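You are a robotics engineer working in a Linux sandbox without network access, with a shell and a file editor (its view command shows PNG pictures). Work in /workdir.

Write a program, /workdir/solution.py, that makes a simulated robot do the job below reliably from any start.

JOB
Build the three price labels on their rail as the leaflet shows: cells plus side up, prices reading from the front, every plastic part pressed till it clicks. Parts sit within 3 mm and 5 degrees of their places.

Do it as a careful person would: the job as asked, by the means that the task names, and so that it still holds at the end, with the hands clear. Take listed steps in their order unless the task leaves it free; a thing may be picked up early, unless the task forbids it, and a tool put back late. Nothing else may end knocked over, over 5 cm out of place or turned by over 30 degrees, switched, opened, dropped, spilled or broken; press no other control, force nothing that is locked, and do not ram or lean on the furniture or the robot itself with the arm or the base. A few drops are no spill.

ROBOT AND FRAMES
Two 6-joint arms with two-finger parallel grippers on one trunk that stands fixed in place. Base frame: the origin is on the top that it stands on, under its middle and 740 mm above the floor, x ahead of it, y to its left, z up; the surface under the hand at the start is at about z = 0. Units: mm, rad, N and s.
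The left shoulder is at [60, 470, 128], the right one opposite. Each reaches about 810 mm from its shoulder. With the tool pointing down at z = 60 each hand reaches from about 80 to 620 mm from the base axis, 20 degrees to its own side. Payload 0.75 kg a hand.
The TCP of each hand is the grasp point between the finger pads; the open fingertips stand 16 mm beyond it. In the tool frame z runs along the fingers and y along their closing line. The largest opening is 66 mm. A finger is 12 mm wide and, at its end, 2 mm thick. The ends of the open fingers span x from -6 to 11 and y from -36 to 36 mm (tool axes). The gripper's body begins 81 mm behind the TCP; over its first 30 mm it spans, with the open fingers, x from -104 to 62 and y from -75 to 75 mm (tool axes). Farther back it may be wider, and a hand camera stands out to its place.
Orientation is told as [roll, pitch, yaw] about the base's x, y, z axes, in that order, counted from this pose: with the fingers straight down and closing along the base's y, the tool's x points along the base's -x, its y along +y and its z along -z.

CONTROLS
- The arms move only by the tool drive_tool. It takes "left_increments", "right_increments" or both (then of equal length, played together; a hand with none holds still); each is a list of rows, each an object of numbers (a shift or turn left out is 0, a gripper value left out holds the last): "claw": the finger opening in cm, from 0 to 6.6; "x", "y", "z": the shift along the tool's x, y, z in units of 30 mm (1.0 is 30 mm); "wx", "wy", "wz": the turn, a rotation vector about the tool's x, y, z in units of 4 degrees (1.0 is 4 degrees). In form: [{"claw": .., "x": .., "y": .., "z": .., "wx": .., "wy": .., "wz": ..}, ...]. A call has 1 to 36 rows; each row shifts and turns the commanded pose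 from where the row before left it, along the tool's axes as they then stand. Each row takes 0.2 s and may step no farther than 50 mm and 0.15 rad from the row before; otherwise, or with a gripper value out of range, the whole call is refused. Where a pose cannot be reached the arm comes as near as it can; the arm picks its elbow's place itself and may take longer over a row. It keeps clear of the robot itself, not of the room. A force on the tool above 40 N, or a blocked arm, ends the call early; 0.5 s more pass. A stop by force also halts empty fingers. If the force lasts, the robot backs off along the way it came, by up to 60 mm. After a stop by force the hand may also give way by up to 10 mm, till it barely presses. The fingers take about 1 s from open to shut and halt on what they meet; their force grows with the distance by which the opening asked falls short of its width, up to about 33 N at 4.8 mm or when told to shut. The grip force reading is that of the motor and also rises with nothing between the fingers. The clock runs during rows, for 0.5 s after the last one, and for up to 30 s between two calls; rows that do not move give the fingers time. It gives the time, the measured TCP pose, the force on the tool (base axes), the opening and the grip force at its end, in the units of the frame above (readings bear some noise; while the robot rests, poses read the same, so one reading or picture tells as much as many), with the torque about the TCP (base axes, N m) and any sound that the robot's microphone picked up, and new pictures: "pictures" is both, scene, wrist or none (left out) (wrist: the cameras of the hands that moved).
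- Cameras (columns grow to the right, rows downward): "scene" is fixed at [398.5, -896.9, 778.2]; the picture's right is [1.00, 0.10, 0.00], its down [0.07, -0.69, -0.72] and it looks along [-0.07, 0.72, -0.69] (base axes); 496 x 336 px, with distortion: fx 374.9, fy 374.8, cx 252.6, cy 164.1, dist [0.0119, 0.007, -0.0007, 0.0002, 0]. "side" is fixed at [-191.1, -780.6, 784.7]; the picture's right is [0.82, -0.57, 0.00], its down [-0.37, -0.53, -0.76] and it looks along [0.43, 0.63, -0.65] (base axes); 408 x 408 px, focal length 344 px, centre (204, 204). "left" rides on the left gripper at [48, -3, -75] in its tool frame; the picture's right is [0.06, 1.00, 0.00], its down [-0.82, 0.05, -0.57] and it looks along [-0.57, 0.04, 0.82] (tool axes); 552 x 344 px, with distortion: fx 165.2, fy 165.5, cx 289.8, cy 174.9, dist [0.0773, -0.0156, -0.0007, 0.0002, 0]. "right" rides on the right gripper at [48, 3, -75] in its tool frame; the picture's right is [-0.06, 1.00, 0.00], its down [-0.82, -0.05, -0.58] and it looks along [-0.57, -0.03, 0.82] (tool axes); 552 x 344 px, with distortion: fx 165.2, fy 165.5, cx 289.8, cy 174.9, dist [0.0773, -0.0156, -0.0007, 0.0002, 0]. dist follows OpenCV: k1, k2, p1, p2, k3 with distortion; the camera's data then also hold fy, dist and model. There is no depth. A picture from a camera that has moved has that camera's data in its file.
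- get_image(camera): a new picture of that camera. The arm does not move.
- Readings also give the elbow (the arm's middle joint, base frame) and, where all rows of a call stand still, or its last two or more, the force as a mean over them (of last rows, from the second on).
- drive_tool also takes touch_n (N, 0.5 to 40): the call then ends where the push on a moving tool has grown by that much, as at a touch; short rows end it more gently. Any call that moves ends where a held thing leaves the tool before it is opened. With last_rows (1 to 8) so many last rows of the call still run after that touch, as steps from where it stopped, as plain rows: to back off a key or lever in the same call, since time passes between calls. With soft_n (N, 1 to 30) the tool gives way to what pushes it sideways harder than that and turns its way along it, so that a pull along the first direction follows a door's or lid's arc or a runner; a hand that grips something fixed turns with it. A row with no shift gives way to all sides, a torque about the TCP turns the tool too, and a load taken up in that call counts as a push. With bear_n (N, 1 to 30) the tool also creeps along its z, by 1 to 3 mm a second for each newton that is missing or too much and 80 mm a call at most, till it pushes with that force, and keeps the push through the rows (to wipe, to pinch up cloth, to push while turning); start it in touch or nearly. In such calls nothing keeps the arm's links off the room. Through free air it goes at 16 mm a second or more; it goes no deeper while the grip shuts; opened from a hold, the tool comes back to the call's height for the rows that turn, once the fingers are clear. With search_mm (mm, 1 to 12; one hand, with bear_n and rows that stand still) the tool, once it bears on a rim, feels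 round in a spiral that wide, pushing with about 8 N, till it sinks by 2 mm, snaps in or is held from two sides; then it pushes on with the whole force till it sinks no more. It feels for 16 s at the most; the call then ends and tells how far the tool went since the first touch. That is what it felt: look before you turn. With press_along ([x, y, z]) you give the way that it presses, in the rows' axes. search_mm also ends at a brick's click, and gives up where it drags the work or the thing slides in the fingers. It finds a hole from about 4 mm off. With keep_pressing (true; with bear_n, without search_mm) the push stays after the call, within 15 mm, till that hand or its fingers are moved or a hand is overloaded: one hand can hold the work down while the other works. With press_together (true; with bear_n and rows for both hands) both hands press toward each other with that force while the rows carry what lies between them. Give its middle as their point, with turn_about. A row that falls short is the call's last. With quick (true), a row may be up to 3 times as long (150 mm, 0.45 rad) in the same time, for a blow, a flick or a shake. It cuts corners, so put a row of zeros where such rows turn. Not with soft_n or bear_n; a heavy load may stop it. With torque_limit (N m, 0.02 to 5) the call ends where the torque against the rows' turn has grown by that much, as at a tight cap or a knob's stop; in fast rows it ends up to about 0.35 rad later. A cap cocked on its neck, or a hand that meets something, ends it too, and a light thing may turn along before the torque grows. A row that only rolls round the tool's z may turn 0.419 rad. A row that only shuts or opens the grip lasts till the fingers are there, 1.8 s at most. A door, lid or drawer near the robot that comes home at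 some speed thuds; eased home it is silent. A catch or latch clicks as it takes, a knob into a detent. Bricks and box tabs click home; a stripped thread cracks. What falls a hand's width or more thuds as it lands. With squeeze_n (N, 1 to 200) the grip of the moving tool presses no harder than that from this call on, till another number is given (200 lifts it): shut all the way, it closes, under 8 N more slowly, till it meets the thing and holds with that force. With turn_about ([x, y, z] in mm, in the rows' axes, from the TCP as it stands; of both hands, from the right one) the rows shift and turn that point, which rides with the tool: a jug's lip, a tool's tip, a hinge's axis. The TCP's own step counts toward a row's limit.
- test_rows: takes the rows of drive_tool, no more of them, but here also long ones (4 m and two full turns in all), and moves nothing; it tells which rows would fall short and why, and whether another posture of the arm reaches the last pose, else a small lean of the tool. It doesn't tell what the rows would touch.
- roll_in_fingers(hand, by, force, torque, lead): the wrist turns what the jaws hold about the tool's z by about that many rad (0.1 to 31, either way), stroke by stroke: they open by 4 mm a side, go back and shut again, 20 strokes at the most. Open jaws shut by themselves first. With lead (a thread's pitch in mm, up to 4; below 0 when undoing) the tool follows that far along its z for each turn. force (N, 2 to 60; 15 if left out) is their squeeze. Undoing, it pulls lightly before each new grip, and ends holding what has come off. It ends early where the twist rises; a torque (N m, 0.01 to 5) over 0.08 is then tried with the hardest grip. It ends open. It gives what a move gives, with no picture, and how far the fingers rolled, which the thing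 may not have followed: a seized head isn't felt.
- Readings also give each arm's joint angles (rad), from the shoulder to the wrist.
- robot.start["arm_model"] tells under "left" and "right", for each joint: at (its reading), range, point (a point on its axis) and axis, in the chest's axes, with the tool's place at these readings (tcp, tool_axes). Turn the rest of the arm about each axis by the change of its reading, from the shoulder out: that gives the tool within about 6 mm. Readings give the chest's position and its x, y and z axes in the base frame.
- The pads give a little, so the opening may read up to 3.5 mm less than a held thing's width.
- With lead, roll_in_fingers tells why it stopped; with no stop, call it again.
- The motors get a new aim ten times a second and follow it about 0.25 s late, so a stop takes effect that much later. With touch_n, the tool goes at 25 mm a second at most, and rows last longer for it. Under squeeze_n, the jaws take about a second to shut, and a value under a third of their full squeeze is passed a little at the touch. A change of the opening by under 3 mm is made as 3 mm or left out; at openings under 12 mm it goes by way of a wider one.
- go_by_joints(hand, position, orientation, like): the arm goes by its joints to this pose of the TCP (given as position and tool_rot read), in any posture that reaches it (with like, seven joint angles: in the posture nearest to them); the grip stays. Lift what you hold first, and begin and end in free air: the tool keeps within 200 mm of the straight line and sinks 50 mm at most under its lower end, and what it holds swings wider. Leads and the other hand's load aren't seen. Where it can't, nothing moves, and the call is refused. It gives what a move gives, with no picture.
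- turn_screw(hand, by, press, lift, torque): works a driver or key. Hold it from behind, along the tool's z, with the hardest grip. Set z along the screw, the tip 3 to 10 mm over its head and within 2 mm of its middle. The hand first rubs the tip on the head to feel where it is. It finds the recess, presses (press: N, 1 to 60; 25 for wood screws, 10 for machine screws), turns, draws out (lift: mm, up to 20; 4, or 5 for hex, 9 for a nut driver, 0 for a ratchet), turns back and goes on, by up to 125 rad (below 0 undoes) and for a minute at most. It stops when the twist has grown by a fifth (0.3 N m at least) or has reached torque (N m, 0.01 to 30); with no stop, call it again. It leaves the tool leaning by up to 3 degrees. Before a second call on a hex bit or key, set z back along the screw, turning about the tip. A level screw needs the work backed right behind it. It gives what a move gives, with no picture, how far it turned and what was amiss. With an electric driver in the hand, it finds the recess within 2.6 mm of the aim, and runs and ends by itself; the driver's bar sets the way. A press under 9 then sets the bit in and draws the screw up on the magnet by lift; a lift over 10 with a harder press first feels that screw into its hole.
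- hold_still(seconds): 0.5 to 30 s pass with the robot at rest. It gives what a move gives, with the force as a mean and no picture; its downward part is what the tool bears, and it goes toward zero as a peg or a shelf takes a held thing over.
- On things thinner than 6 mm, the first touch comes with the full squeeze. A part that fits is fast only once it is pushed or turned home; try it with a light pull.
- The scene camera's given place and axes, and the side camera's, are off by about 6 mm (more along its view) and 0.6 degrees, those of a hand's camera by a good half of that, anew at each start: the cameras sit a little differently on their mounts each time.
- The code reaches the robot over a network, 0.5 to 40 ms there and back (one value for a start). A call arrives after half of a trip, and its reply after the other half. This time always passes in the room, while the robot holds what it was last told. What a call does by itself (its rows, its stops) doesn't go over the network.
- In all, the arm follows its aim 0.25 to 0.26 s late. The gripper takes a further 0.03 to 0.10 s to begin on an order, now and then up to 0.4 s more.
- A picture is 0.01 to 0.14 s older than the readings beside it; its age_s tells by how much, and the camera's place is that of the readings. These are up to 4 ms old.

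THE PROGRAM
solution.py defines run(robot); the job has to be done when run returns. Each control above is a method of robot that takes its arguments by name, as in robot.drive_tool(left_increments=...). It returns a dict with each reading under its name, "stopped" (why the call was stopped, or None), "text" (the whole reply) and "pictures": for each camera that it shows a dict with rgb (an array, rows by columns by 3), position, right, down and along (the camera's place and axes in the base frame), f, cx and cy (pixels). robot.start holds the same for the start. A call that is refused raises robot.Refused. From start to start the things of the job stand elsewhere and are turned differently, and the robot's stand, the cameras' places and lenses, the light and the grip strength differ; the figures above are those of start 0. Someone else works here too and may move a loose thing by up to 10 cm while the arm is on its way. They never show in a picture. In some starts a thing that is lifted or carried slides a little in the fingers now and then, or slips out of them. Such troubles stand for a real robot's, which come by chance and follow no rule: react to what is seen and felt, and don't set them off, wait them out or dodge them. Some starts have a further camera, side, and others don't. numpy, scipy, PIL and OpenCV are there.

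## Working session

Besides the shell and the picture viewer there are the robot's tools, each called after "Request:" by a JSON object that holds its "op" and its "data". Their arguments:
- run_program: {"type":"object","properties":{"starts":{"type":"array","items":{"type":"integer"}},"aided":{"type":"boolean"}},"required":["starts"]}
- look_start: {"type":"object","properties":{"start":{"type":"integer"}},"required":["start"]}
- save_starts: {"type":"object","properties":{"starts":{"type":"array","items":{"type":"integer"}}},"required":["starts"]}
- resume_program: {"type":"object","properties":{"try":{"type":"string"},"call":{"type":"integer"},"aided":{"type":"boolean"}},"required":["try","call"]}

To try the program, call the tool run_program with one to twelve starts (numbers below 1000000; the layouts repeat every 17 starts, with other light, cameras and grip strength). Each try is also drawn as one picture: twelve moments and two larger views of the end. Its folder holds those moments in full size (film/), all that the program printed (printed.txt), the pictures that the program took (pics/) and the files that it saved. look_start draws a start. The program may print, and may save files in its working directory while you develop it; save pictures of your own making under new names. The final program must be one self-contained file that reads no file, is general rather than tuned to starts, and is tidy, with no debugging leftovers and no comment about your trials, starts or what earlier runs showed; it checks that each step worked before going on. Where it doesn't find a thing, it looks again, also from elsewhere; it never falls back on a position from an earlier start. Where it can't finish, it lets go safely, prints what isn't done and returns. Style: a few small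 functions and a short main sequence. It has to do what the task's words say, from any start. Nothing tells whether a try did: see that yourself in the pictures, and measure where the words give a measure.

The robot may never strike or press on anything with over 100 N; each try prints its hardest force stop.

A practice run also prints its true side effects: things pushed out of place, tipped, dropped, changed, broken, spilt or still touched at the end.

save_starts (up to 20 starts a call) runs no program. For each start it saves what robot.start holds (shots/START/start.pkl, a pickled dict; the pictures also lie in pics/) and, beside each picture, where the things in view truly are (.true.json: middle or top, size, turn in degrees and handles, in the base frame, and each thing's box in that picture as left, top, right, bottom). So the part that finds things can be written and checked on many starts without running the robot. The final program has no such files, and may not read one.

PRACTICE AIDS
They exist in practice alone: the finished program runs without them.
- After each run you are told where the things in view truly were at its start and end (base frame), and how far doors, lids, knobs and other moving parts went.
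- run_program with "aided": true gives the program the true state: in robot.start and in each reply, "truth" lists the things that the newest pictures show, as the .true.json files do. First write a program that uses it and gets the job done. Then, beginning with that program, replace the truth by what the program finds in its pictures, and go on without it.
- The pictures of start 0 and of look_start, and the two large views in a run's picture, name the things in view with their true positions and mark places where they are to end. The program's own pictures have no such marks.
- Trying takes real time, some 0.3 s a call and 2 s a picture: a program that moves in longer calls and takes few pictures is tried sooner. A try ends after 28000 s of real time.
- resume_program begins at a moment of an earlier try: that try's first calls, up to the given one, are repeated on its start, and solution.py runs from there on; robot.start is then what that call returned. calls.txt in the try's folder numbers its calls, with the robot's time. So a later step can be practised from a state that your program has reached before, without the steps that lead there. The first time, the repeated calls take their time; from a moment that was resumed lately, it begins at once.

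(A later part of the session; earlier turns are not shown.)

Request:
{"op": "run_program", "data": {"starts": [133,126,130,122,127,128,123,125,121,131,119,120], "aided": false}}

```text
start 133: the program ran to its end; ended at 1409 s after 1213 calls; force stops 0; side effects: none; picture: runs/048_start133/film.png
truly, at the start (base frame, mm): coin cell middle [267.0, 203.0, 19.0], turned -95.0 degrees; coin cell middle [261.0, 148.0, 19.0], turned -70.0 degrees; coin cell middle [256.0, 92.0, 19.0], turned -70.0 degrees; coin cell middle [251.0, 36.0, 19.0], turned -45.0 degrees; coin cell middle [246.0, -20.0, 19.0], turned -45.0 degrees; coin cell middle [241.0, -75.0, 19.0], turned -20.0 degrees; blue label back middle [428.0, 297.0, 9.0], turned 59.0 degrees; blue price display middle [551.0, -375.0, 6.0], turned -144.0 degrees; pink label back middle [457.0, 165.0, 9.0], turned -163.0 degrees; pink price display middle [217.0, -441.0, 6.0], turned 114.0 degrees; orange label back middle [247.0, 335.0, 9.0], turned 85.0 degrees; orange price display middle [345.0, -270.0, 6.0], turned 23.0 degrees; black end cap middle [130.0, 111.0, 9.0], turned -155.0 degrees; black end cap middle [427.0, -120.0, 9.0], turned 88.0 degrees; cell holder middle [254.0, 64.0, 8.0], turned -95.0 degrees; price rail leaflet middle [626.0, -34.0, 133.0], turned -89.0 degrees
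truly, at the end (base frame, mm): coin cell middle [330.0, 74.0, 31.0], turned -70.0 degrees; coin cell middle [330.0, 6.0, 31.0], turned -71.0 degrees; coin cell middle [330.0, -26.0, 31.0], turned -46.0 degrees; coin cell middle [330.0, -93.0, 31.0], turned -45.0 degrees; coin cell middle [330.0, -126.0, 31.0], turned -21.0 degrees; blue label back middle [330.0, 90.0, 24.0], turned -90.0 degrees; blue price display middle [330.0, 90.0, 34.0], turned -90.0 degrees; pink label back middle [330.0, -10.0, 24.0], turned 90.0 degrees; pink price display middle [330.0, -10.0, 34.0], turned -90.0 degrees; orange label back middle [330.0, -110.0, 24.0], turned -90.0 degrees; orange price display middle [330.0, -110.0, 34.0], turned -90.0 degrees; black end cap middle [330.0, 159.0, 31.0], turned 90.0 degrees; black end cap middle [330.0, -179.0, 31.0], turned 90.0 degrees; purple spout cap middle [285.0, 535.0, 7.0], turned -90.0 degrees; green banded wipes roll middle [390.0, 535.0, 51.0], turned -90.0 degrees; yellow spout cap middle [285.0, 625.0, 7.0], turned -90.0 degrees

start 126: the program ran to its end; ended at 1381 s after 1182 calls; force stops 0; side effects: none; picture: runs/048_start126/film.png
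truly, at the start (base frame, mm): coin cell middle [178.0, 41.0, 19.0], turned -83.0 degrees; coin cell middle [185.0, -15.0, 19.0], turned -58.0 degrees; coin cell middle [193.0, -70.0, 19.0], turned -58.0 degrees; coin cell middle [200.0, -126.0, 19.0], turned -33.0 degrees; coin cell middle [207.0, -181.0, 19.0], turned -33.0 degrees; coin cell middle [214.0, -237.0, 19.0], turned -8.0 degrees; blue label back middle [375.0, 305.0, 9.0], turned -139.0 degrees; blue price display middle [444.0, -323.0, 6.0], turned 168.0 degrees; pink label back middle [248.0, 163.0, 9.0], turned -176.0 degrees; pink price display middle [326.0, -402.0, 6.0], turned -119.0 degrees; orange label back middle [225.0, 298.0, 9.0], turned -171.0 degrees; orange price display middle [180.0, -578.0, 6.0], turned -150.0 degrees; black end cap middle [527.0, 226.0, 9.0], turned 143.0 degrees; black end cap middle [223.0, -391.0, 9.0], turned 173.0 degrees; price rail leaflet middle [520.0, -46.0, 133.0], turned -94.0 degrees; cell holder middle [196.0, -98.0, 8.0], turned -83.0 degrees
truly, at the end (base frame, mm): coin cell middle [330.0, 6.0, 31.0], turned -82.0 degrees; coin cell middle [330.0, -26.0, 31.0], turned -57.0 degrees; coin cell middle [330.0, -93.0, 31.0], turned -57.0 degrees; coin cell middle [330.0, -126.0, 31.0], turned -33.0 degrees; coin cell middle [330.0, -193.0, 31.0], turned -33.0 degrees; coin cell middle [330.0, -226.0, 31.0], turned -8.0 degrees; blue label back middle [330.0, -10.0, 24.0], turned -90.0 degrees; blue price display middle [330.0, -10.0, 34.0], turned -90.0 degrees; pink label back middle [330.0, -110.0, 24.0], turned 90.0 degrees; pink price display middle [330.0, -110.0, 34.0], turned -90.0 degrees; orange label back middle [330.0, -210.0,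 24.0], turned 90.0 degrees; orange price display middle [330.0, -210.0, 34.0], turned -90.0 degrees; black end cap middle [330.0, 59.0, 31.0], turned 89.0 degrees; black end cap middle [330.0, -279.0, 31.0], turned 90.0 degrees; purple spout cap middle [285.0, 435.0, 7.0], turned -90.0 degrees; green banded wipes roll middle [390.0, 435.0, 51.0], turned -90.0 degrees
pink back: it is not as it was last seen

start 130: the program ran to its end; ended at 1553 s after 1309 calls; force stops 0; side effects: none; picture: runs/048_start130/film.png
truly, at the start (base frame, mm): coin cell middle [125.0, 24.0, 19.0], turned -78.0 degrees; coin cell middle [137.0, -31.0, 19.0], turned -53.0 degrees; coin cell middle [148.0, -86.0, 19.0], turned -53.0 degrees; coin cell middle [159.0, -141.0, 19.0], turned -28.0 degrees; coin cell middle [171.0, -195.0, 19.0], turned -28.0 degrees; coin cell middle [182.0, -250.0, 19.0], turned -3.0 degrees; blue label back middle [299.0, 148.0, 9.0], turned 178.0 degrees; blue price display middle [146.0, -631.0, 6.0], turned 159.0 degrees; pink label back middle [416.0, 42.0, 9.0], turned 78.0 degrees; pink price display middle [418.0, -279.0, 6.0], turned 66.0 degrees; orange label back middle [354.0, 239.0, 9.0], turned -152.0 degrees; orange price display middle [264.0, -479.0, 6.0], turned 97.0 degrees; black end cap middle [37.0, 84.0, 9.0], turned 63.0 degrees; black end cap middle [360.0, -405.0, 9.0], turned -94.0 degrees; cell holder middle [154.0, -113.0, 8.0], turned -78.0 degrees; price rail leaflet middle [577.0, -177.0, 133.0], turned -90.0 degrees
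truly, at the end (base frame, mm): coin cell middle [280.0, -43.0, 31.0], turned -33.0 degrees; coin cell middle [280.0, -76.0, 31.0], turned -31.0 degrees; coin cell middle [280.0, -144.0, 31.0], turned -54.0 degrees; coin cell middle [280.0, -176.0, 31.0], turned -29.0 degrees; coin cell middle [280.0, -243.0, 31.0], turned -29.0 degrees; blue label back middle [280.0, -60.0, 24.0], turned 90.0 degrees; blue price display middle [280.0, -60.0, 34.0], turned -90.0 degrees; pink label back middle [280.0, -160.0, 24.0], turned 90.0 degrees; pink price display middle [280.0, -160.0, 34.0], turned -90.0 degrees; orange label back middle [280.0, -260.0, 24.0], turned 90.0 degrees; orange price display middle [280.0, -260.0, 34.0], turned -90.0 degrees; black end cap middle [280.0, -329.0, 31.0], turned -90.0 degrees; black end cap middle [280.0, 9.0, 31.0], turned -90.0 degrees; purple banded wipes roll middle [340.0, 475.0, 51.0], turned 50.0 degrees; green banded wipes roll middle [340.0, 385.0, 51.0], turned -90.0 degrees; yellow banded wipes roll middle [340.0, 565.0, 51.0], turned -20.0 degrees
pink back: there is no room for the fingers
blue display: it is not as it was last seen

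start 122: the program ran to its end; ended at 1396 s after 1190 calls; force stops 0; side effects: none; picture: runs/048_start122/film.png
truly, at the start (base frame, mm): coin cell middle [168.0, 28.0, 19.0], turned -91.0 degrees; coin cell middle [167.0, -28.0, 19.0], turned -66.0 degrees; coin cell middle [167.0, -84.0, 19.0], turned -66.0 degrees; coin cell middle [166.0, -140.0, 19.0], turned -41.0 degrees; coin cell middle [166.0, -196.0, 19.0], turned -41.0 degrees; coin cell middle [165.0, -252.0, 19.0], turned -16.0 degrees; blue label back middle [374.0, 264.0, 9.0], turned -170.0 degrees; blue price display middle [415.0, -213.0, 6.0], turned 79.0 degrees; pink label back middle [384.0, 19.0, 9.0], turned 131.0 degrees; pink price display middle [69.0, -304.0, 6.0], turned -134.0 degrees; orange label back middle [157.0, 299.0, 9.0], turned 20.0 degrees; orange price display middle [323.0, -442.0, 6.0], turned 7.0 degrees; black end cap middle [419.0, 113.0, 9.0], turned 86.0 degrees; black end cap middle [443.0, -377.0, 9.0], turned 22.0 degrees; cell holder middle [167.0, -112.0, 8.0], turned -91.0 degrees; price rail leaflet middle [574.0, -42.0, 133.0], turned -89.0 degrees
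truly, at the end (base frame, mm): coin cell middle [280.0, 57.0, 31.0], turned -91.0 degrees; coin cell middle [280.0, 23.0, 31.0], turned -64.0 degrees; coin cell middle [280.0, -43.0, 31.0], turned -65.0 degrees; coin cell middle [280.0, -76.0, 31.0], turned -40.0 degrees; coin cell middle [280.0, -143.0, 31.0], turned -40.0 degrees; coin cell middle [280.0, -176.0, 31.0], turned 33.0 degrees; blue label back middle [280.0, 40.0, 24.0], turned 90.0 degrees; blue price display middle [280.0, 40.0, 34.0], turned -90.0 degrees; pink label back middle [280.0, -60.0, 24.0], turned 90.0 degrees; pink price display middle [280.0, -60.0, 34.0], turned -90.0 degrees; orange label back middle [280.0, -160.0, 24.0], turned 90.0 degrees; orange price display middle [280.0, -160.0, 34.0], turned -90.0 degrees; black end cap middle [280.0, 109.0, 31.0], turned -90.0 degrees; black end cap middle [280.0, -229.0, 31.0], turned 90.0 degrees; green banded wipes roll middle [340.0, 485.0, 51.0], turned -90.0 degrees; purple banded wipes roll middle [340.0, 575.0, 51.0], turned 50.0 degrees
cell: the fingers do not get down beside it

start 127: the program ran to its end; ended at 1378 s after 1182 calls; force stops 0; side effects: none; picture: runs/048_start127/film.png
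truly, at the start (base frame, mm): coin cell middle [250.0, -12.0, 19.0], turned -88.0 degrees; coin cell middle [252.0, -68.0, 19.0], turned -63.0 degrees; coin cell middle [254.0, -124.0, 19.0], turned -63.0 degrees; coin cell middle [256.0, -180.0, 19.0], turned -38.0 degrees; coin cell middle [258.0, -236.0, 19.0], turned -38.0 degrees; coin cell middle [259.0, -292.0, 19.0], turned -13.0 degrees; blue label back middle [201.0, 85.0, 9.0], turned -125.0 degrees; blue price display middle [434.0, -499.0, 6.0], turned 25.0 degrees; pink label back middle [314.0, 106.0, 9.0], turned -60.0 degrees; pink price display middle [124.0, -317.0, 6.0], turned 133.0 degrees; orange label back middle [364.0, 248.0, 9.0], turned -16.0 degrees; orange price display middle [427.0, -188.0, 6.0], turned -116.0 degrees; black end cap middle [422.0, -67.0, 9.0], turned -67.0 degrees; black end cap middle [264.0, -445.0, 9.0], turned 60.0 degrees; cell holder middle [255.0, -152.0, 8.0], turned -88.0 degrees; price rail leaflet middle [600.0, -119.0, 133.0], turned -87.0 degrees
truly, at the end (base frame, mm): coin cell middle [330.0, -43.0, 31.0], turned -110.0 degrees; coin cell middle [330.0, -76.0, 31.0], turned -61.0 degrees; coin cell middle [330.0, -143.0, 31.0], turned -62.0 degrees; coin cell middle [330.0, -176.0, 31.0], turned -37.0 degrees; coin cell middle [330.0, -243.0, 31.0], turned -36.0 degrees; coin cell middle [330.0, -276.0, 31.0], turned -12.0 degrees; blue label back middle [330.0, -60.0, 24.0], turned -90.0 degrees; blue price display middle [330.0, -60.0, 34.0], turned -90.0 degrees; pink label back middle [330.0, -160.0, 24.0], turned -90.0 degrees; pink price display middle [330.0, -160.0, 34.0], turned -90.0 degrees; orange label back middle [330.0, -260.0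, 24.0], turned -90.0 degrees; orange price display middle [330.0, -260.0, 34.0], turned -90.0 degrees; black end cap middle [330.0, 9.0, 31.0], turned -90.0 degrees; black end cap middle [330.0, -329.0, 31.0], turned 90.0 degrees; purple spout cap middle [285.0, 385.0, 7.0], turned -90.0 degrees; green banded wipes roll middle [390.0, 385.0, 51.0], turned -90.0 degrees
cell: it is not as it was last seen
cell: it is not as it was last seen

start 128: the program ran to its end; ended at 1354 s after 1119 calls; force stops 0; side effects: none; picture: runs/048_start128/film.png
truly, at the start (base frame, mm): coin cell middle [157.0, 19.0, 19.0], turned -78.0 degrees; coin cell middle [168.0, -35.0, 19.0], turned -53.0 degrees; coin cell middle [180.0, -90.0, 19.0], turned -53.0 degrees; coin cell middle [192.0, -145.0, 19.0], turned -28.0 degrees; coin cell middle [203.0, -200.0, 19.0], turned -28.0 degrees; coin cell middle [215.0, -254.0, 19.0], turned -3.0 degrees; blue label back middle [411.0, 56.0, 9.0], turned -84.0 degrees; blue price display middle [353.0, -509.0, 6.0], turned -42.0 degrees; pink label back middle [170.0, 291.0, 9.0], turned 80.0 degrees; pink price display middle [85.0, -308.0, 6.0], turned 92.0 degrees; orange label back middle [165.0, 94.0, 9.0], turned -9.0 degrees; orange price display middle [428.0, -181.0, 6.0], turned -6.0 degrees; black end cap middle [270.0, 253.0, 9.0], turned 49.0 degrees; black end cap middle [447.0, -395.0, 9.0], turned -132.0 degrees; price rail leaflet middle [604.0, -138.0, 133.0], turned -91.0 degrees; cell holder middle [186.0, -117.0, 8.0], turned -78.0 degrees
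truly, at the end (base frame, mm): coin cell middle [330.0, 6.0, 31.0], turned -78.0 degrees; coin cell middle [330.0, -26.0, 31.0], turned -53.0 degrees; coin cell middle [330.0, -93.0, 31.0], turned -55.0 degrees; coin cell middle [330.0, -127.0, 31.0], turned -30.0 degrees; coin cell middle [330.0, -193.0, 31.0], turned -29.0 degrees; coin cell middle [330.0, -226.0, 31.0], turned -3.0 degrees; blue label back middle [330.0, -10.0, 24.0], turned -90.0 degrees; blue price display middle [330.0, -10.0, 34.0], turned -90.0 degrees; pink label back middle [330.0, -110.0, 24.0], turned -90.0 degrees; pink price display middle [330.0, -110.0, 34.0], turned -90.0 degrees; orange label back middle [330.0, -210.0, 24.0], turned 90.0 degrees; orange price display middle [330.0, -210.0, 34.0], turned -90.0 degrees; black end cap middle [330.0, 59.0, 31.0], turned 90.0 degrees; black end cap middle [330.0, -279.0, 31.0], turned -90.0 degrees; purple spout cap middle [285.0, 435.0, 7.0], turned -90.0 degrees; yellow spout cap middle [285.0, 525.0, 7.0], turned -90.0 degrees

start 123: the program ran to its end; ended at 1365 s after 1143 calls; force stops 0; side effects: none; picture: runs/048_start123/film.png
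truly, at the start (base frame, mm): coin cell middle [259.0, 179.0, 19.0], turned -100.0 degrees; coin cell middle [249.0, 124.0, 19.0], turned -75.0 degrees; coin cell middle [239.0, 69.0, 19.0], turned -75.0 degrees; coin cell middle [229.0, 14.0, 19.0], turned -50.0 degrees; coin cell middle [219.0, -41.0, 19.0], turned -50.0 degrees; coin cell middle [209.0, -96.0, 19.0], turned -25.0 degrees; blue label back middle [443.0, 346.0, 9.0], turned -53.0 degrees; blue price display middle [447.0, -71.0, 6.0], turned 30.0 degrees; pink label back middle [146.0, 330.0, 9.0], turned 86.0 degrees; pink price display middle [228.0, -244.0, 6.0], turned 124.0 degrees; orange label back middle [452.0, 55.0, 9.0], turned -112.0 degrees; orange price display middle [339.0, -259.0, 6.0], turned -71.0 degrees; black end cap middle [275.0, 361.0, 9.0], turned -140.0 degrees; black end cap middle [599.0, -205.0, 9.0], turned 172.0 degrees; cell holder middle [234.0, 42.0, 8.0], turned -100.0 degrees; green banded wipes roll middle [390.0, 585.0, 51.0], turned -90.0 degrees
truly, at the end (base frame, mm): coin cell middle [330.0, 156.0, 31.0], turned -101.0 degrees; coin cell middle [330.0, 124.0, 31.0], turned -77.0 degrees; coin cell middle [330.0, 56.0, 31.0], turned -76.0 degrees; coin cell middle [330.0, 23.0, 31.0], turned -51.0 degrees; coin cell middle [330.0, -43.0, 31.0], turned -50.0 degrees; coin cell middle [330.0, -76.0, 31.0], turned -25.0 degrees; blue label back middle [330.0, 140.0, 24.0], turned 90.0 degrees; blue price display middle [330.0, 140.0, 34.0], turned -90.0 degrees; pink label back middle [330.0, 40.0, 24.0], turned -90.0 degrees; pink price display middle [330.0, 40.0, 34.0], turned -90.0 degrees; orange label back middle [330.0, -60.0, 24.0], turned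 -90.0 degrees; orange price display middle [330.0, -60.0, 34.0], turned -90.0 degrees; black end cap middle [330.0, 209.0, 31.0], turned 90.0 degrees; black end cap middle [330.0, -129.0, 31.0], turned 90.0 degrees; purple spout cap middle [285.0, 585.0, 7.0], turned -90.0 degrees; green banded wipes roll middle [390.0, 585.0, 51.0], turned -90.0 degrees

start 125: the program ran to its end; ended at 1761 s after 1483 calls; force stops 0; side effects: none; picture: runs/048_start125/film.png
truly, at the start (base frame, mm): coin cell middle [265.0, 78.0, 19.0], turned -91.0 degrees; coin cell middle [263.0, 22.0, 19.0], turned -66.0 degrees; coin cell middle [262.0, -34.0, 19.0], turned -66.0 degrees; coin cell middle [260.0, -90.0, 19.0], turned -41.0 degrees; coin cell middle [259.0, -146.0, 19.0], turned -41.0 degrees; coin cell middle [257.0, -202.0, 19.0], turned -16.0 degrees; blue label back middle [230.0, 319.0, 9.0], turned 33.0 degrees; blue price display middle [313.0, -280.0, 6.0], turned 9.0 degrees; pink label back middle [539.0, 383.0, 9.0], turned 18.0 degrees; pink price display middle [230.0, -420.0, 6.0], turned -114.0 degrees; orange label back middle [365.0, 335.0, 9.0], turned 64.0 degrees; orange price display middle [442.0, 31.0, 6.0], turned -88.0 degrees; black end cap middle [184.0, 466.0, 9.0], turned 172.0 degrees; black end cap middle [76.0, -80.0, 9.0], turned -175.0 degrees; cell holder middle [261.0, -62.0, 8.0], turned -91.0 degrees; green banded wipes roll middle [390.0, 585.0, 51.0], turned -90.0 degrees
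truly, at the end (base frame, mm): coin cell middle [330.0, 156.0, 31.0], turned -93.0 degrees; coin cell middle [330.0, 124.0, 31.0], turned -67.0 degrees; coin cell middle [330.0, 56.0, 31.0], turned -65.0 degrees; coin cell middle [330.0, 23.0, 31.0], turned -40.0 degrees; blue label back middle [330.0, 140.0, 24.0], turned -90.0 degrees; blue price display middle [330.0, 140.0, 34.0], turned -90.0 degrees; pink label back middle [330.0, 40.0, 24.0], turned -90.0 degrees; pink price display middle [330.0, 40.0, 34.0], turned -90.0 degrees; orange label back middle [330.0, -60.0, 24.0], turned -90.0 degrees; orange price display middle [330.0, -60.0, 34.0], turned -90.0 degrees; black end cap middle [330.0, 209.0, 31.0], turned 90.0 degrees; black end cap middle [330.0, -129.0, 31.0], turned -90.0 degrees; purple spout cap middle [285.0, 585.0, 7.0], turned -90.0 degrees; green banded wipes roll middle [390.0, 585.0, 51.0], turned -90.0 degrees; white post middle [360.0, -690.0, 103.0], turned -90.0 degrees; peg hook middle [250.0, -675.0, 35.0], turned -90.0 degrees
blue back: the rail was not found
blue back: the rail was not found
blue back: the rail was not found

start 121: the program ran to its end; ended at 1386 s after 1167 calls; force stops 0; side effects: none; picture: runs/048_start121/film.png
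truly, at the start (base frame, mm): coin cell middle [125.0, -102.0, 19.0], turned -79.0 degrees; coin cell middle [136.0, -156.0, 19.0], turned -54.0 degrees; coin cell middle [147.0, -211.0, 19.0], turned -54.0 degrees; coin cell middle [158.0, -266.0, 19.0], turned -29.0 degrees; coin cell middle [169.0, -321.0, 19.0], turned -29.0 degrees; coin cell middle [180.0, -376.0, 19.0], turned -4.0 degrees; blue label back middle [201.0, 203.0, 9.0], turned -55.0 degrees; blue price display middle [368.0, -348.0, 6.0], turned 103.0 degrees; pink label back middle [312.0, 135.0, 9.0], turned 96.0 degrees; pink price display middle [236.0, -508.0, 6.0], turned -105.0 degrees; orange label back middle [122.0, 28.0, 9.0], turned 92.0 degrees; orange price display middle [467.0, -468.0, 6.0], turned -128.0 degrees; black end cap middle [379.0, -105.0, 9.0], turned -77.0 degrees; black end cap middle [380.0, -226.0, 9.0], turned 38.0 degrees; purple banded wipes roll middle [340.0, 475.0, 51.0], turned 50.0 degrees; green banded wipes roll middle [340.0, 385.0, 51.0], turned -90.0 degrees
truly, at the end (base frame, mm): coin cell middle [280.0, -43.0, 31.0], turned -57.0 degrees; coin cell middle [280.0, -76.0, 31.0], turned -32.0 degrees; coin cell middle [280.0, -143.0, 31.0], turned -54.0 degrees; coin cell middle [280.0, -176.0, 31.0], turned -29.0 degrees; coin cell middle [280.0, -243.0, 31.0], turned 16.0 degrees; coin cell middle [280.0, -277.0, 31.0], turned 40.0 degrees; blue label back middle [280.0, -60.0, 24.0], turned -90.0 degrees; blue price display middle [280.0, -60.0, 34.0], turned -90.0 degrees; pink label back middle [280.0, -160.0, 24.0], turned 90.0 degrees; pink price display middle [280.0, -160.0, 34.0], turned -90.0 degrees; orange label back middle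 [280.0, -260.0, 24.0], turned 90.0 degrees; orange price display middle [280.0, -260.0, 34.0], turned -90.0 degrees; black end cap middle [280.0, 9.0, 31.0], turned -90.0 degrees; black end cap middle [280.0, -329.0, 31.0], turned 90.0 degrees; purple banded wipes roll middle [340.0, 475.0, 51.0], turned 50.0 degrees; green banded wipes roll middle [340.0, 385.0, 51.0], turned -90.0 degrees
blue back: there is no room for the fingers

start 131: the program ran to its end; ended at 1483 s after 1234 calls; force stops 0; side effects: none; picture: runs/048_start131/film.png
truly, at the start (base frame, mm): coin cell middle [157.0, 71.0, 19.0], turned -102.0 degrees; coin cell middle [146.0, 16.0, 19.0], turned -77.0 degrees; coin cell middle [134.0, -39.0, 19.0], turned -77.0 degrees; coin cell middle [123.0, -93.0, 19.0], turned -52.0 degrees; coin cell middle [112.0, -148.0, 19.0], turned -52.0 degrees; coin cell middle [100.0, -203.0, 19.0], turned -27.0 degrees; blue label back middle [336.0, -77.0, 9.0], turned -75.0 degrees; blue price display middle [355.0, -459.0, 6.0], turned 13.0 degrees; pink label back middle [185.0, 186.0, 9.0], turned -146.0 degrees; pink price display middle [346.0, -351.0, 6.0], turned 8.0 degrees; orange label back middle [293.0, 283.0, 9.0], turned -94.0 degrees; orange price display middle [360.0, -218.0, 6.0], turned 0.0 degrees; black end cap middle [174.0, 291.0, 9.0], turned 174.0 degrees; black end cap middle [186.0, -514.0, 9.0], turned -37.0 degrees; price rail leaflet middle [529.0, -123.0, 133.0], turned -89.0 degrees; cell holder middle [129.0, -66.0, 8.0], turned -102.0 degrees
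truly, at the end (base frame, mm): coin cell middle [230.0, 6.0, 31.0], turned -101.0 degrees; coin cell middle [230.0, -27.0, 31.0], turned -76.0 degrees; coin cell middle [230.0, -94.0, 31.0], turned -10.0 degrees; coin cell middle [230.0, -126.0, 31.0], turned -30.0 degrees; coin cell middle [230.0, -193.0, 31.0], turned -29.0 degrees; coin cell middle [230.0, -226.0, 31.0], turned -6.0 degrees; blue label back middle [230.0, -10.0, 24.0], turned -90.0 degrees; blue price display middle [230.0, -10.0, 34.0], turned -90.0 degrees; pink label back middle [230.0, -110.0, 24.0], turned 90.0 degrees; pink price display middle [230.0, -110.0, 34.0], turned -90.0 degrees; orange label back middle [230.0, -210.0, 24.0], turned -90.0 degrees; orange price display middle [230.0, -210.0, 34.0], turned -90.0 degrees; black end cap middle [230.0, 59.0, 31.0], turned 90.0 degrees; black end cap middle [230.0, -279.0, 31.0], turned 90.0 degrees; green banded wipes roll middle [290.0, 435.0, 51.0], turned -90.0 degrees; purple banded wipes roll middle [290.0, 525.0, 51.0], turned 50.0 degrees

start 119: the program ran to its end; ended at 1393 s after 1146 calls; force stops 0; side effects: none; picture: runs/048_start119/film.png
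truly, at the start (base frame, mm): coin cell middle [250.0, 18.0, 19.0], turned -94.0 degrees; coin cell middle [247.0, -38.0, 19.0], turned -69.0 degrees; coin cell middle [243.0, -94.0, 19.0], turned -69.0 degrees; coin cell middle [240.0, -150.0, 19.0], turned -44.0 degrees; coin cell middle [236.0, -206.0, 19.0], turned -44.0 degrees; coin cell middle [233.0, -262.0, 19.0], turned -19.0 degrees; blue label back middle [129.0, 102.0, 9.0], turned -127.0 degrees; blue price display middle [547.0, -460.0, 6.0], turned -169.0 degrees; pink label back middle [452.0, 68.0, 9.0], turned 15.0 degrees; pink price display middle [462.0, -181.0, 6.0], turned -144.0 degrees; orange label back middle [259.0, 148.0, 9.0], turned 112.0 degrees; orange price display middle [293.0, -373.0, 6.0], turned 179.0 degrees; black end cap middle [433.0, 222.0, 9.0], turned 145.0 degrees; black end cap middle [438.0, -302.0, 9.0], turned -175.0 degrees; cell holder middle [241.0, -122.0, 8.0], turned -94.0 degrees; price rail leaflet middle [630.0, -122.0, 133.0], turned -90.0 degrees
truly, at the end (base frame, mm): coin cell middle [330.0, 6.0, 31.0], turned -98.0 degrees; coin cell middle [330.0, -26.0, 31.0], turned -69.0 degrees; coin cell middle [330.0, -226.0, 31.0], turned -14.0 degrees; blue label back middle [330.0, -10.0, 24.0], turned -90.0 degrees; blue price display middle [330.0, -10.0, 34.0], turned -90.0 degrees; pink label back middle [330.0, -110.0, 24.0], turned -90.0 degrees; pink price display middle [330.0, -110.0, 34.0], turned -90.0 degrees; orange label back middle [330.0, -210.0, 24.0], turned -90.0 degrees; orange price display middle [330.0, -210.0, 34.0], turned -90.0 degrees; black end cap middle [330.0, 59.0, 31.0], turned 90.0 degrees; black end cap middle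 [330.0, -279.0, 31.0], turned 90.0 degrees; purple spout cap middle [285.0, 435.0, 7.0], turned -90.0 degrees; green banded wipes roll middle [390.0, 435.0, 51.0], turned -90.0 degrees; yellow spout cap middle [285.0, 525.0, 7.0], turned -90.0 degrees; purple banded wipes roll middle [390.0, 525.0, 51.0], turned 50.0 degrees; green spout cap middle [285.0, 615.0, 7.0], turned -90.0 degrees
end cap: it is not as it was last seen

start 120: the program ran to its end; ended at 1377 s after 1159 calls; force stops 0; side effects: none; picture: runs/048_start120/film.png
truly, at the start (base frame, mm): coin cell middle [199.0, 108.0, 19.0], turned -90.0 degrees; coin cell middle [200.0, 52.0, 19.0], turned -65.0 degrees; coin cell middle [200.0, -4.0, 19.0], turned -65.0 degrees; coin cell middle [200.0, -60.0, 19.0], turned -40.0 degrees; coin cell middle [200.0, -116.0, 19.0], turned -40.0 degrees; coin cell middle [201.0, -172.0, 19.0], turned -15.0 degrees; blue label back middle [435.0, 27.0, 9.0], turned -2.0 degrees; blue price display middle [209.0, -318.0, 6.0], turned 90.0 degrees; pink label back middle [255.0, 272.0, 9.0], turned -89.0 degrees; pink price display middle [545.0, -296.0, 6.0], turned -91.0 degrees; orange label back middle [444.0, 263.0, 9.0], turned -71.0 degrees; orange price display middle [312.0, -375.0, 6.0], turned 64.0 degrees; black end cap middle [465.0, 100.0, 9.0], turned 73.0 degrees; black end cap middle [253.0, -197.0, 9.0], turned -11.0 degrees; cell holder middle [200.0, -32.0, 8.0], turned -90.0 degrees; price rail leaflet middle [623.0, 20.0, 133.0], turned -93.0 degrees
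truly, at the end (base frame, mm): coin cell middle [330.0, 56.0, 31.0], turned -90.0 degrees; coin cell middle [330.0, 23.0, 31.0], turned -64.0 degrees; coin cell middle [330.0, -43.0, 31.0], turned -64.0 degrees; coin cell middle [330.0, -76.0, 31.0], turned -38.0 degrees; coin cell middle [330.0, -143.0, 31.0], turned -38.0 degrees; coin cell middle [330.0, -177.0, 31.0], turned -14.0 degrees; blue label back middle [330.0, 40.0, 24.0], turned -90.0 degrees; blue price display middle [330.0, 40.0, 34.0], turned -90.0 degrees; pink label back middle [330.0, -60.0, 24.0], turned -90.0 degrees; pink price display middle [330.0, -60.0, 34.0], turned -90.0 degrees; orange label back middle [330.0, -160.0, 24.0], turned -90.0 degrees; orange price display middle [330.0, -160.0, 34.0], turned -90.0 degrees; black end cap middle [330.0, 109.0, 31.0], turned 90.0 degrees; black end cap middle [330.0, -229.0, 31.0], turned 90.0 degrees; purple spout cap middle [285.0, 485.0, 7.0], turned -90.0 degrees; green banded wipes roll middle [390.0, 485.0, 51.0], turned -90.0 degrees
orange back: there is no room for the fingers
```

```bash
cd /workdir; cat dev/mont.py; for s in 133 130 125 119; do echo == $s; ls runs/048_start$s; ls runs/048_start$s/pics | wc -l; done; ls runs/048_start125/pics | grep png | head -80 | tr '\n' ' '; head -30 runs/048_start125/calls.txt | cut -c1-200
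```

```text
import sys, cv2, numpy as np
def mont(files, out, cols=2, scale=1.0, labels=None):
    ims=[cv2.imread(f) if isinstance(f,str) else f for f in files]
    ims=[cv2.resize(i,None,fx=scale,fy=scale,interpolation=cv2.INTER_CUBIC) if scale!=1 else i for i in ims]
    h=max(i.shape[0] for i in ims); w=max(i.shape[1] for i in ims)
    rows=(len(ims)+cols-1)//cols
    M=np.zeros((rows*h,cols*w,3),np.uint8)
    for k,i in enumerate(ims):
        r,c=divmod(k,cols); M[r*h:r*h+i.shape[0],c*w:c*w+i.shape[1]]=i
        lab = labels[k] if labels else (files[k][-28:] if isinstance(files[k],str) else '')
        cv2.putText(M,lab,(c*w+3,r*h+12),0,0.4,(0,255,255),1)
    cv2.imwrite(out,M)
if __name__=='__main__':
    mont(sys.argv[4:],sys.argv[1],int(sys.argv[2]),float(sys.argv[3]))
== 133
calls.txt
film
film.png
pics
printed.txt
solution.py
244
== 130
calls.txt
film
film.png
pics
printed.txt
solution.py
282
== 125
calls.txt
film
film.png
pics
printed.txt
solution.py
360
== 119
calls.txt
film
film.png
pics
printed.txt
solution.py
246
000_left.png 000_right.png 000_scene.png 000_side.png 011_left.png 016_left.png 020_left.png 025_left.png 029_left.png 034_left.png 039_left.png 043_left.png 049_left.png 057_right.png 062_right.png 066_right.png 071_right.png 075_right.png 080_right.png 085_right.png 093_left.png 098_left.png 1001_right.png 102_left.png 1032_right.png 1053_right.png 1055_right.png 1063_right.png 1065_right.png 1077_right.png 107_left.png 1125_left.png 1127_left.png 112_left.png 1143_left.png 1147_left.png 1151_left.png 1175_left.png 117_left.png 1186_right.png 1188_right.png 1204_right.png 121_left.png 1248_left.png 1250_left.png 1264_left.png 1268_left.png 1278_left.png 130_right.png 1310_left.png 1319_left.png 1321_left.png 1336_left.png 1340_left.png 1343_left.png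 134_right.png 1364_left.png 1372_left.png 1374_left.png 1396_left.png 139_right.png 1400_left.png 1402_left.png 1430_left.png 1434_left.png 1438_left.png 143_right.png 1442_left.png 1446_left.png 1451_left.png 1455_left.png 1459_left.png 1466_right.png 1470_right.png 1474_right.png 1478_right.png 1482_right.png 1486_right.png 148_right.png 1490_right.png 1 0.8 s go_by_joints
2 0.9 s test_rows
3 3.8 s drive_tool
4 4.5 s go_by_joints
5 4.6 s test_rows
6 9.5 s drive_tool
7 10.2 s go_by_joints
8 10.3 s test_rows
9 12.1 s drive_tool
10 12.8 s drive_tool
11 13.5 s go_by_joints
12 13.6 s test_rows
13 15.5 s drive_tool
14 16.2 s drive_tool
15 17.0 s go_by_joints
16 17.1 s test_rows
17 18.8 s drive_tool
18 19.5 s drive_tool
19 20.3 s go_by_joints
20 20.3 s test_rows
21 23.2 s drive_tool
22 24.0 s drive_tool
23 24.8 s go_by_joints
24 24.8 s test_rows
25 26.9 s drive_tool
26 27.7 s drive_tool
27 28.4 s go_by_joints
28 28.5 s test_rows
29 30.2 s drive_tool
30 30.9 s drive_tool
```

```bash
cd /workdir && cat dev/src/b_see.py
```

```text
# ---------------------------------------------------------------- seeing

# share, count: the edge points that found an edge; snug: how closely; info: the pose's inverse covariance.
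Fit = namedtuple('Fit', 'pose share count snug info')
# A tint is log(red / green) + i log(blue / green), counted from the table's. A hue is its angle round grey.
GREY = 0.14 + 0.08j
HUES = {'blue': (0.25, 90, 155), 'pink': (0.15, 10, 60), 'red': (0.2, -30, 10), 'orange': (0.25, -85, -35)}


def finger(opening, side):
    """The inner corners of a fingertip, and the edges that run back from them."""
    y = opening / 2 - 0.1
    return np.array([[12.9, y + 19.7, -40], [5, y + 2, 0], [5, y, 0], [-5, y, 0], [-19.4, y + 4, -40]]) * (1, side, 1)


def pixel_rays(pic):
    """Each pixel's direction in the camera's axes."""
    K = np.array([[pic['f'], 0, pic['cx']], [0, pic['fy'], pic['cy']], [0, 0, 1]])
    h, w = pic['rgb'].shape[:2]
    xy = cv2.undistortPointsIter(lattice(range(h), range(w))[:, None, ::-1].copy(), K, np.array(pic['dist']),
                                 None, None, (3, 20, 1e-3))
    return np.dstack([xy.reshape(h, w, 2), np.ones((h, w))]).astype(np.float32)


class View:
    """A picture of a hand's camera, sorted by colour, and the place that it was taken from."""

    def __init__(self, hand, pic):
        self.hand, self.pic, self.q, self.opening = hand, pic, hand.q, hand.opening
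        self.rgb = pic['rgb'].astype(np.float32)
        self.interpret()

    def interpret(self):
        """Places the camera by the hand's present model, and sorts the pixels by colour."""
        self.place = self.hand.tool(self.q) @ self.hand.mount
        self.clear = cv2.erode(np.uint8(~self.fingers()), np.ones((5, 5), np.uint8)) > 0
        rgb = cv2.GaussianBlur(self.rgb, (0, 0), 0.6) + 8
        r, g, b = rgb[:150:3, ::3][self.clear[:150:3, ::3]].T
        green = (g > 70) & (r < 0.93 * g) & (r > 0.7 * g) & (b < 1.05 * g)
        if green.sum() > 100:
            self.hand.table = np.median(np.c_[r / g, g / g, b / g][green], 0) * np.median(g[green])
        tone = np.log(rgb / self.hand.table)
        tint = tone[..., 0] - tone[..., 1] + 1j * (tone[..., 2] - tone[..., 1])
        light, vivid, hue = tone.max(2), abs(tint - GREY), np.angle(tint - GREY, deg=True)
        masks = {name: (light > -0.7) & (vivid > least) & (low < hue) & (hue < high)
                 for name, (least, low, high) in HUES.items()}
        masks.update(black=(light < -0.7) | (light < -0.1) & (vivid < 0.075), white=(light > 0.12) & (vivid < 0.13),
                     table=(abs(light) < 0.7) & (abs(tint + 0.02) < 0.1))
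        masks['things'] = np.any([masks[name] for name in ('black', *HUES)], 0)
        self.masks = {name: mask & self.clear for name, mask in masks.items()}

    def fingers(self):
        """The pixels that the hand itself covers."""
        eye, rays = self.hand.mount[:3, 3], self.hand.rays @ np.float32(self.hand.mount[:3, :3].T)
        covered = False
        for side in (-1, 1):
            back, outer, near, far, rear = finger(self.opening, side)
            knuckle = np.array([[20, side * 50, -60], [20, 0, -60]])
            edges = (back, outer), knuckle, (near, far), (far, rear)
            within = [rays @ np.float32(np.cross(a - eye, b - eye)) * side < 0 for a, b in edges]
            covered = covered | (within[0] | within[1]) & within[2] & within[3]
        return covered

    def project(self, T, points):
        P = apply(inv(self.place) @ T, points)
        x, y = np.moveaxis(P[..., :2] / np.maximum(P[..., 2:], 1e-3), -1, 0)
        k1, k2, p1, p2, k3 = self.pic['dist']
        r2 = np.minimum(x * x + y * y, 4.5)
        gain = 1 + r2 * (k1 + r2 * (k2 + r2 * k3))
        u, v = x * gain + 2 * p1 * x * y + p2 * (r2 + 2 * x * x), y * gain + p1 * (r2 + 2 * y * y) + 2 * p2 * x * y
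        return np.stack([self.pic['f'] * u + self.pic['cx'], self.pic['fy'] * v + self.pic['cy']], -1)

    def shows(self, mask, T, points):
        """Which of the points fall on the mask."""
        u, v = np.moveaxis(self.project(T, points), -1, 0)
        inside = (u > 2) & (v > 2) & (u < mask.shape[1] - 3) & (v < mask.shape[0] - 3)
        inside[inside] = mask[np.int32(v[inside] + 0.5), np.int32(u[inside] + 0.5)]
        return inside

    def share(self, colour, T, points):
        """The share of the points in sight that have this colour."""
        coloured, seen = (self.shows(mask, T, points).sum(-1) for mask in (self.masks[colour], self.clear))
        return coloured / np.maximum(1, seen)

    def blobs(self, colour, z):
        """The patches of a colour as rectangles at height z: pose, width and length."""
        for contour in cv2.findContours(np.uint8(self.masks[colour]), cv2.RETR_LIST, cv2.CHAIN_APPROX_NONE)[0]:
            rays = self.hand.rays[contour[:, 0, 1], contour[:, 0, 0]] @ self.place[:3, :3].T
            if len(rays) > 14 and rays[:, 2].max() < -0.1 and cv2.contourArea(contour, True) < 0:
                xy = self.place[:2, 3] + rays[:, :2] * (z - self.place[2, 3]) / rays[:, 2:]
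                centre, size, angle = cv2.minAreaRect(np.float32(xy))
                yield flat(*centre, 0, np.radians(angle + 90 * (size[0] > size[1]))), min(size), max(size)

    def in_sight(self, T, points, solids):
        """Which of the points are hidden neither by the hand nor by these solids."""
        seen = self.shows(self.clear, T, points)
        for place, solid in solids:
            P, eye = apply(inv(place) @ T, points), (inv(place) @ self.place)[:3, 3]
            for low, high in solid.boxes:
                t = np.sort([(low + 0.05 - P) / (eye - P + 1e-9), (high - 0.05 - P) / (eye - P + 1e-9)], 0)
                seen &= np.maximum(t[0].max(1), 0) > t[1].min(1)
        return seen

    def edges(self, at, normal, reach):
        """Offset and strength of the picture's best edge within reach of each pixel, along its normal."""
        s = np.arange(-reach - 1, reach + 1.01, 0.5)
        profile = 0
        for side in (-1, 0, 1):
            uv = np.float32((at + side * normal[:, ::-1] * (-1, 1))[:, None] + s[:, None] * normal[:, None])
            profile = profile + cv2.remap(self.rgb, uv, None, cv2.INTER_CUBIC, borderMode=cv2.BORDER_REPLICATE) / 3
        step, fine = (norm(p[:, 2:] - p[:, :-2], axis=2) for p in (profile, np.maximum(profile, 0) ** 1.7))
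        s, mid, rows = s[1:-1], step[:, 1:-1], np.arange(len(at))
        peak = (mid >= step[:, :-2]) & (mid > step[:, 2:]) & (mid > 4)
        i = 1 + (peak * np.sqrt(mid) * np.exp(-(s[1:-1] / reach) ** 2)).argmax(1)
        strength = step[rows, i] * peak.any(1)
        i = np.clip(i - 1 + np.argmax([fine[rows, i + k] for k in (-1, 0, 1)], 0), 1, len(s) - 2)
        a, b, c = (fine[rows, i + k] for k in (-1, 0, 1))
        return s[i] + np.clip((a - c) / 4 / np.minimum(a - 2 * b + c, -1e-6), -0.5, 0.5), strength

    def fit(self, model, guess, doubt, reaches=(5, 3, 2, 2), solids=(), start=None):
        """Moves a shape onto the picture's edges; doubt tells how far off the guess may be, axis by axis."""
        T, prior = guess if start is None else start, 1 / np.square(doubt)
        for reach in reaches:
            at = self.project(T, model.points)
            along = self.project(T, model.points + model.tangents * 0.1) - at
            use = self.in_sight(T, model.points, [(T, model), *solids]) & (norm(along, axis=1) > 0.015)
            if use.sum() < 10:
                return Fit(guess, 0, 0, 0, np.zeros((6, 6)))
            P, normal = model.points[use], along[use, ::-1] * (-1, 1) / norm(along[use], axis=1)[:, None]
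            offset, strength = self.edges(at[use], normal, reach)
            slope = np.transpose([((self.project(T, P + d / 100) - at[use]) * normal).sum(1) * 100 for d in np.eye(3)])
            J, miss = np.c_[slope, np.cross(P, slope)], -offset
            for _ in range(3):
                weight = np.minimum(strength / 20, 1) / (1 + (miss / max(0.3, reach / 5)) ** 2)
                info = J.T @ (J * weight[:, None])
                change = np.linalg.solve(info + np.diag(prior), J.T @ (weight * offset) - prior * gap(guess, T))
                miss = J @ change - offset
            T = T @ pose(change[:3], change[3:])
        good = (abs(miss) < 0.8) & (strength > 0)
        return Fit(T, good.mean(), good.sum(), np.mean(good / (1 + (miss / 0.3) ** 2)), info)

    def best_fit(self, model, guess, doubt, tries, reaches=(8, 5, 3, 2, 2), solids=()):
        """The fullest fit from several poses round a guess."""
        jolts = np.random.default_rng(0).normal(0, 0.7, (tries, 6)) * doubt * (np.arange(tries) > 0)[:, None]
        return max((self.fit(model, guess, doubt, reaches, solids, guess @ pose(j[:3], j[3:])) for j in jolts),
                   key=lambda f: f.count * f.share)

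    def track(self, model, guesses, doubt):
        """The snuggest fit from several guesses; those farther from the first count less."""
        fits = [self.best_fit(model, guess, doubt, 3, (6, 4, 3, 2, 1.5)) for guess in guesses]
        return max(fits, key=lambda fit: fit.snug - norm(gap(guesses[0], fit.pose) * (2, 2, 1, 50, 50, 50)) / 300)

    def rails(self):
        """The rail, roughly, from its three colour strips."""
        strips = [[T[:2, 3] for T, width, length in self.blobs(c, 4) if 4 < width < 20 and 55 < length < 105]
                  for c in SLOTS]
        for left, middle, right in product(*strips):
            d = left - right
            if 160 < norm(d) < 240 and norm((left + right) / 2 - middle) < 12:
                yield flat(*middle, 0, np.arctan2(-d[0], d[1])) @ flat(-STRIP_X)

    def shows_plus(self, T):
        """Whether a cell's face has a dark mark with four like arms, or, from afar, nothing but a dark middle."""
        grey = self.rgb.mean(2) + 1
        middle, arms, rim = (ndimage.map_coordinates(grey, self.project(T, arc(r, 5, n=48)[0]).T[::-1], order=1, cval=1)
                             for r in (1, 4.5, 8.5))
        face = np.median(rim)
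        two, four = abs(np.fft.fft(arms / face / 48)[[2, 4]])
        return middle.mean() < 0.88 * face and two < 0.022 + four / 4 and (four > 0.06 or rim.min() > 0.8 * face)

    def likeness(self, kind, T):
        """By how much a plastic part, in one pose or many, passes each test of its colours."""
        def share(colour, xs, ys):
            return self.share(colour, T, lattice(xs, ys, kind.size[2:]))

        if kind.shape is CAP:
            return [share('black', (-10, 0, 10), (-7, 0, 7)) - 0.7]
        along = range(-32, 33, 4)
        rim = share(kind.colour, (-21, 21), along) - 0.6
        if kind.shape is BACK:
            return [rim, share(kind.colour, (-12, 12), (-33, 0, 33)) - 0.6]
        return [rim, 0.2 - share(kind.colour, (-12, -6, 0), along),
                share('red', (12, 15), along) - share('red', (-12, -15), along) - 0.15]

    def looks_like(self, kind, T):
        return self.shows_plus(T) if kind.shape is CELL else min(self.likeness(kind, T)) > 0

    def stands_alone(self, kind, T):
        """Whether a fitted part is mostly in sight, with other colours round it."""
        around = ring(kind, 7, 0)
        around = around[self.in_sight(T, around, [(T, kind.shape)])]
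        return (self.shows(self.clear, T, kind.shape.points).mean() > 0.75
                and self.share(kind.colour, T, around) < 0.25
                and (kind.shape is not CAP or self.share('table', T, around) > 0.5))

    def find(self, kind, heights=(0,), tilt=0.005):
        """The parts of a kind that lie in this picture, at one of these heights."""
        width, length, height = kind.size
        for blob in zip(*[self.blobs(kind.colour, z + height * 0.7) for z in heights]):
            fits = []
            for z, (T, across, along) in zip(heights, blob):
                if 0.75 * width < across + 5 < width + 35 and 0.6 * length < along < length + 30:
                    far = norm(T[:3, 3] - self.place[:3, 3])
                    doubt, reach = (4, 4, 2, tilt, tilt, 0.15), 2 + 600 / far
                    T = flat(*T[:2, 3]) if kind.shape is CELL else T
                    fits += [self.fit(kind.shape, T @ flat(0, 0, z, yaw), doubt, (reach, reach, 3, 2, 1.5))
                             for yaw in kind.yaws]
            fits.sort(key=lambda fit: -fit.snug)
            yield from [fit for fit in fits if fit.snug > 0.8 * fits[0].snug and fit.share > 0.55
                        and self.looks_like(kind, fit.pose) and self.stands_alone(kind, fit.pose)][:1]

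    def breed(self, kind, rays):
        """Poses for a back or a display along some rays: random ones at first, then ever more like the picture."""
        rng = np.random.default_rng(0)
        rays, z = rng.choice(rays, 3000), rng.uniform(0, 35, (3000, 1))
        T = pose(self.place[:3, 3] + rays * (z + 11 - self.place[2, 3]) / rays[:, 2:] - (0, 0, 11),
                 rng.uniform(-np.pi, np.pi, (3000, 1)) * (0, 0, 1))
        inner, outer, top = ring(kind, -3, 11), ring(kind, 6, 6), kind.shape.points[kind.shape.points[:, 2] > 10][::2]
        lines = cv2.dilate(cv2.Canny(self.pic['rgb'], 40, 80), np.ones((3, 3), np.uint8)) > 0
        for spread in np.geomspace(1, 0.15, 12):
            jolt = rng.normal(0, spread, (len(T), 6)) * (10, 10, 6, 0.25, 0.2, 0.2)
            T = T @ pose(jolt[:, :3], jolt[:, 3:])
            score = (sum(self.likeness(kind, T)) + self.shows(self.masks[kind.colour], T, inner).mean(-1)
                     - self.share(kind.colour, T, outer) + 1.5 * self.shows(lines, T, top).mean(-1)
                     - 9 * ((T[:, 2, 2] < 0.6) | (T[:, 2, 3] > 45) | (apply(T, inner)[..., 2].min(-1) < 0)))
            T = np.repeat(T[np.argsort(-score)[:150]], 10, 0)
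            yield from T[:30:10]

    def search(self, kind):
        """A back or a display that leans or lies on the rail, from the largest patches of its colour."""
        rays = self.hand.rays @ self.place[:3, :3].T
        patches = ndimage.label(self.masks[kind.colour] & (rays[..., 2] < -0.3))[0]
        sizes = np.bincount(patches.ravel())[1:]
        fits = [self.fit(kind.shape, guess, (5, 5, 5, 0.2, 0.2, 0.1), (6, 4, 3, 2, 1.5))
                for i in np.argsort(-sizes)[:3] if sizes[i] > 80 for guess in self.breed(kind, rays[patches == i + 1])]
        fits = [fit for fit in fits if fit.share > 0.76 and fit.count > 100 and self.looks_like(kind, fit.pose)]
        return sorted(fits, key=lambda fit: -fit.snug * fit.count)[:1]
```

```bash
cd /workdir && P=runs/048_start125/pics; python dev/mont.py v/a.png 4 0.85 $P/011_left.png $P/016_left.png $P/020_left.png $P/025_left.png $P/029_left.png $P/034_left.png $P/039_left.png $P/043_left.png $P/049_left.png $P/057_right.png $P/062_right.png $P/066_right.png $P/071_right.png $P/075_right.png $P/080_right.png $P/085_right.png; ls $P | grep png | sort -n | head -90 | tr '\n' ' '; cat dev/off.py | head -40
```

```text
000_left.png 000_right.png 000_scene.png 000_side.png 011_left.png 016_left.png 020_left.png 025_left.png 029_left.png 034_left.png 039_left.png 043_left.png 049_left.png 057_right.png 062_right.png 066_right.png 071_right.png 075_right.png 080_right.png 085_right.png 093_left.png 098_left.png 102_left.png 107_left.png 112_left.png 117_left.png 121_left.png 130_right.png 134_right.png 139_right.png 143_right.png 148_right.png 152_right.png 157_right.png 165_left.png 169_left.png 174_left.png 179_left.png 183_left.png 188_left.png 192_left.png 200_right.png 204_right.png 209_right.png 213_right.png 218_right.png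 222_right.png 226_right.png 234_left.png 238_left.png 242_left.png 247_left.png 251_left.png 255_left.png 259_left.png 267_right.png 271_right.png 276_right.png 280_right.png 284_right.png 288_right.png 293_right.png 297_right.png 301_right.png 313_left.png 315_left.png 327_left.png 332_left.png 335_left.png 360_left.png 369_left.png 371_left.png 383_left.png 388_left.png 392_left.png 414_left.png 422_left.png 425_left.png 435_left.png 440_left.png 444_left.png 493_left.png 501_left.png 503_left.png 514_left.png 519_left.png 522_left.png 549_left.png 572_left.png 574_left.png """dev only: rebuild views from a log"""
import sys; sys.path.insert(0,'/workdir/dev')
from core import *
import pickle, time
from mont import mont
np.set_printoptions(precision=2,suppress=True,linewidth=200)
class Fake:
    def __init__(s,st): s.start=st
def load(run):
    st,log=pickle.load(open(f'/workdir/runs/{run}/log.pkl','rb'))[:2]
    H={s:Hand(Fake(st),s) for s in ('left','right')}; V=[]
    for i,(n,kw,r) in enumerate(log):
        for s in H:
            if s in r.get('pictures',{}) and n!='get_image':
                H[s].note(r); v=View(H[s],r['pictures'][s]); v.call=i+1; V.append(v)
    return H,V,log
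def masks(v):
    im=(v.rgb[...,::-1]*0.5).astype(np.uint8)
    for k,c in dict(table=(0,110,0),blue=(255,100,0),pink=(220,120,255),orange=(0,160,255),black=(90,0,90),white=(255,255,255)).items(): im[v.masks[k]]=c
    im[~v.clear]=(v.rgb[...,::-1][~v.clear]*0.7+(60,0,0)).astype(np.uint8)
    return im
def draw(v,items,scale=2,solids=(),crop=None):
    im=cv2.resize(np.ascontiguousarray(v.pic['rgb'][...,::-1]).astype(np.uint8),None,fx=scale,fy=scale,interpolation=cv2.INTER_CUBIC)
    for T,m,col in items:
        ok=v.in_sight(T,m.points,[(T,m),*solids])
        for u in (v.project(T,m.points[ok])+.5)*scale-.5: cv2.circle(im,(int(u[0]*16),int(u[1]*16)),10,col,-1,cv2.LINE_AA,4)
    if crop: im=cv2.getRectSubPix(im,crop,tuple(map(float,v.project(items[0][0],items[0][1].points).mean(0)*scale)))
    return im
```

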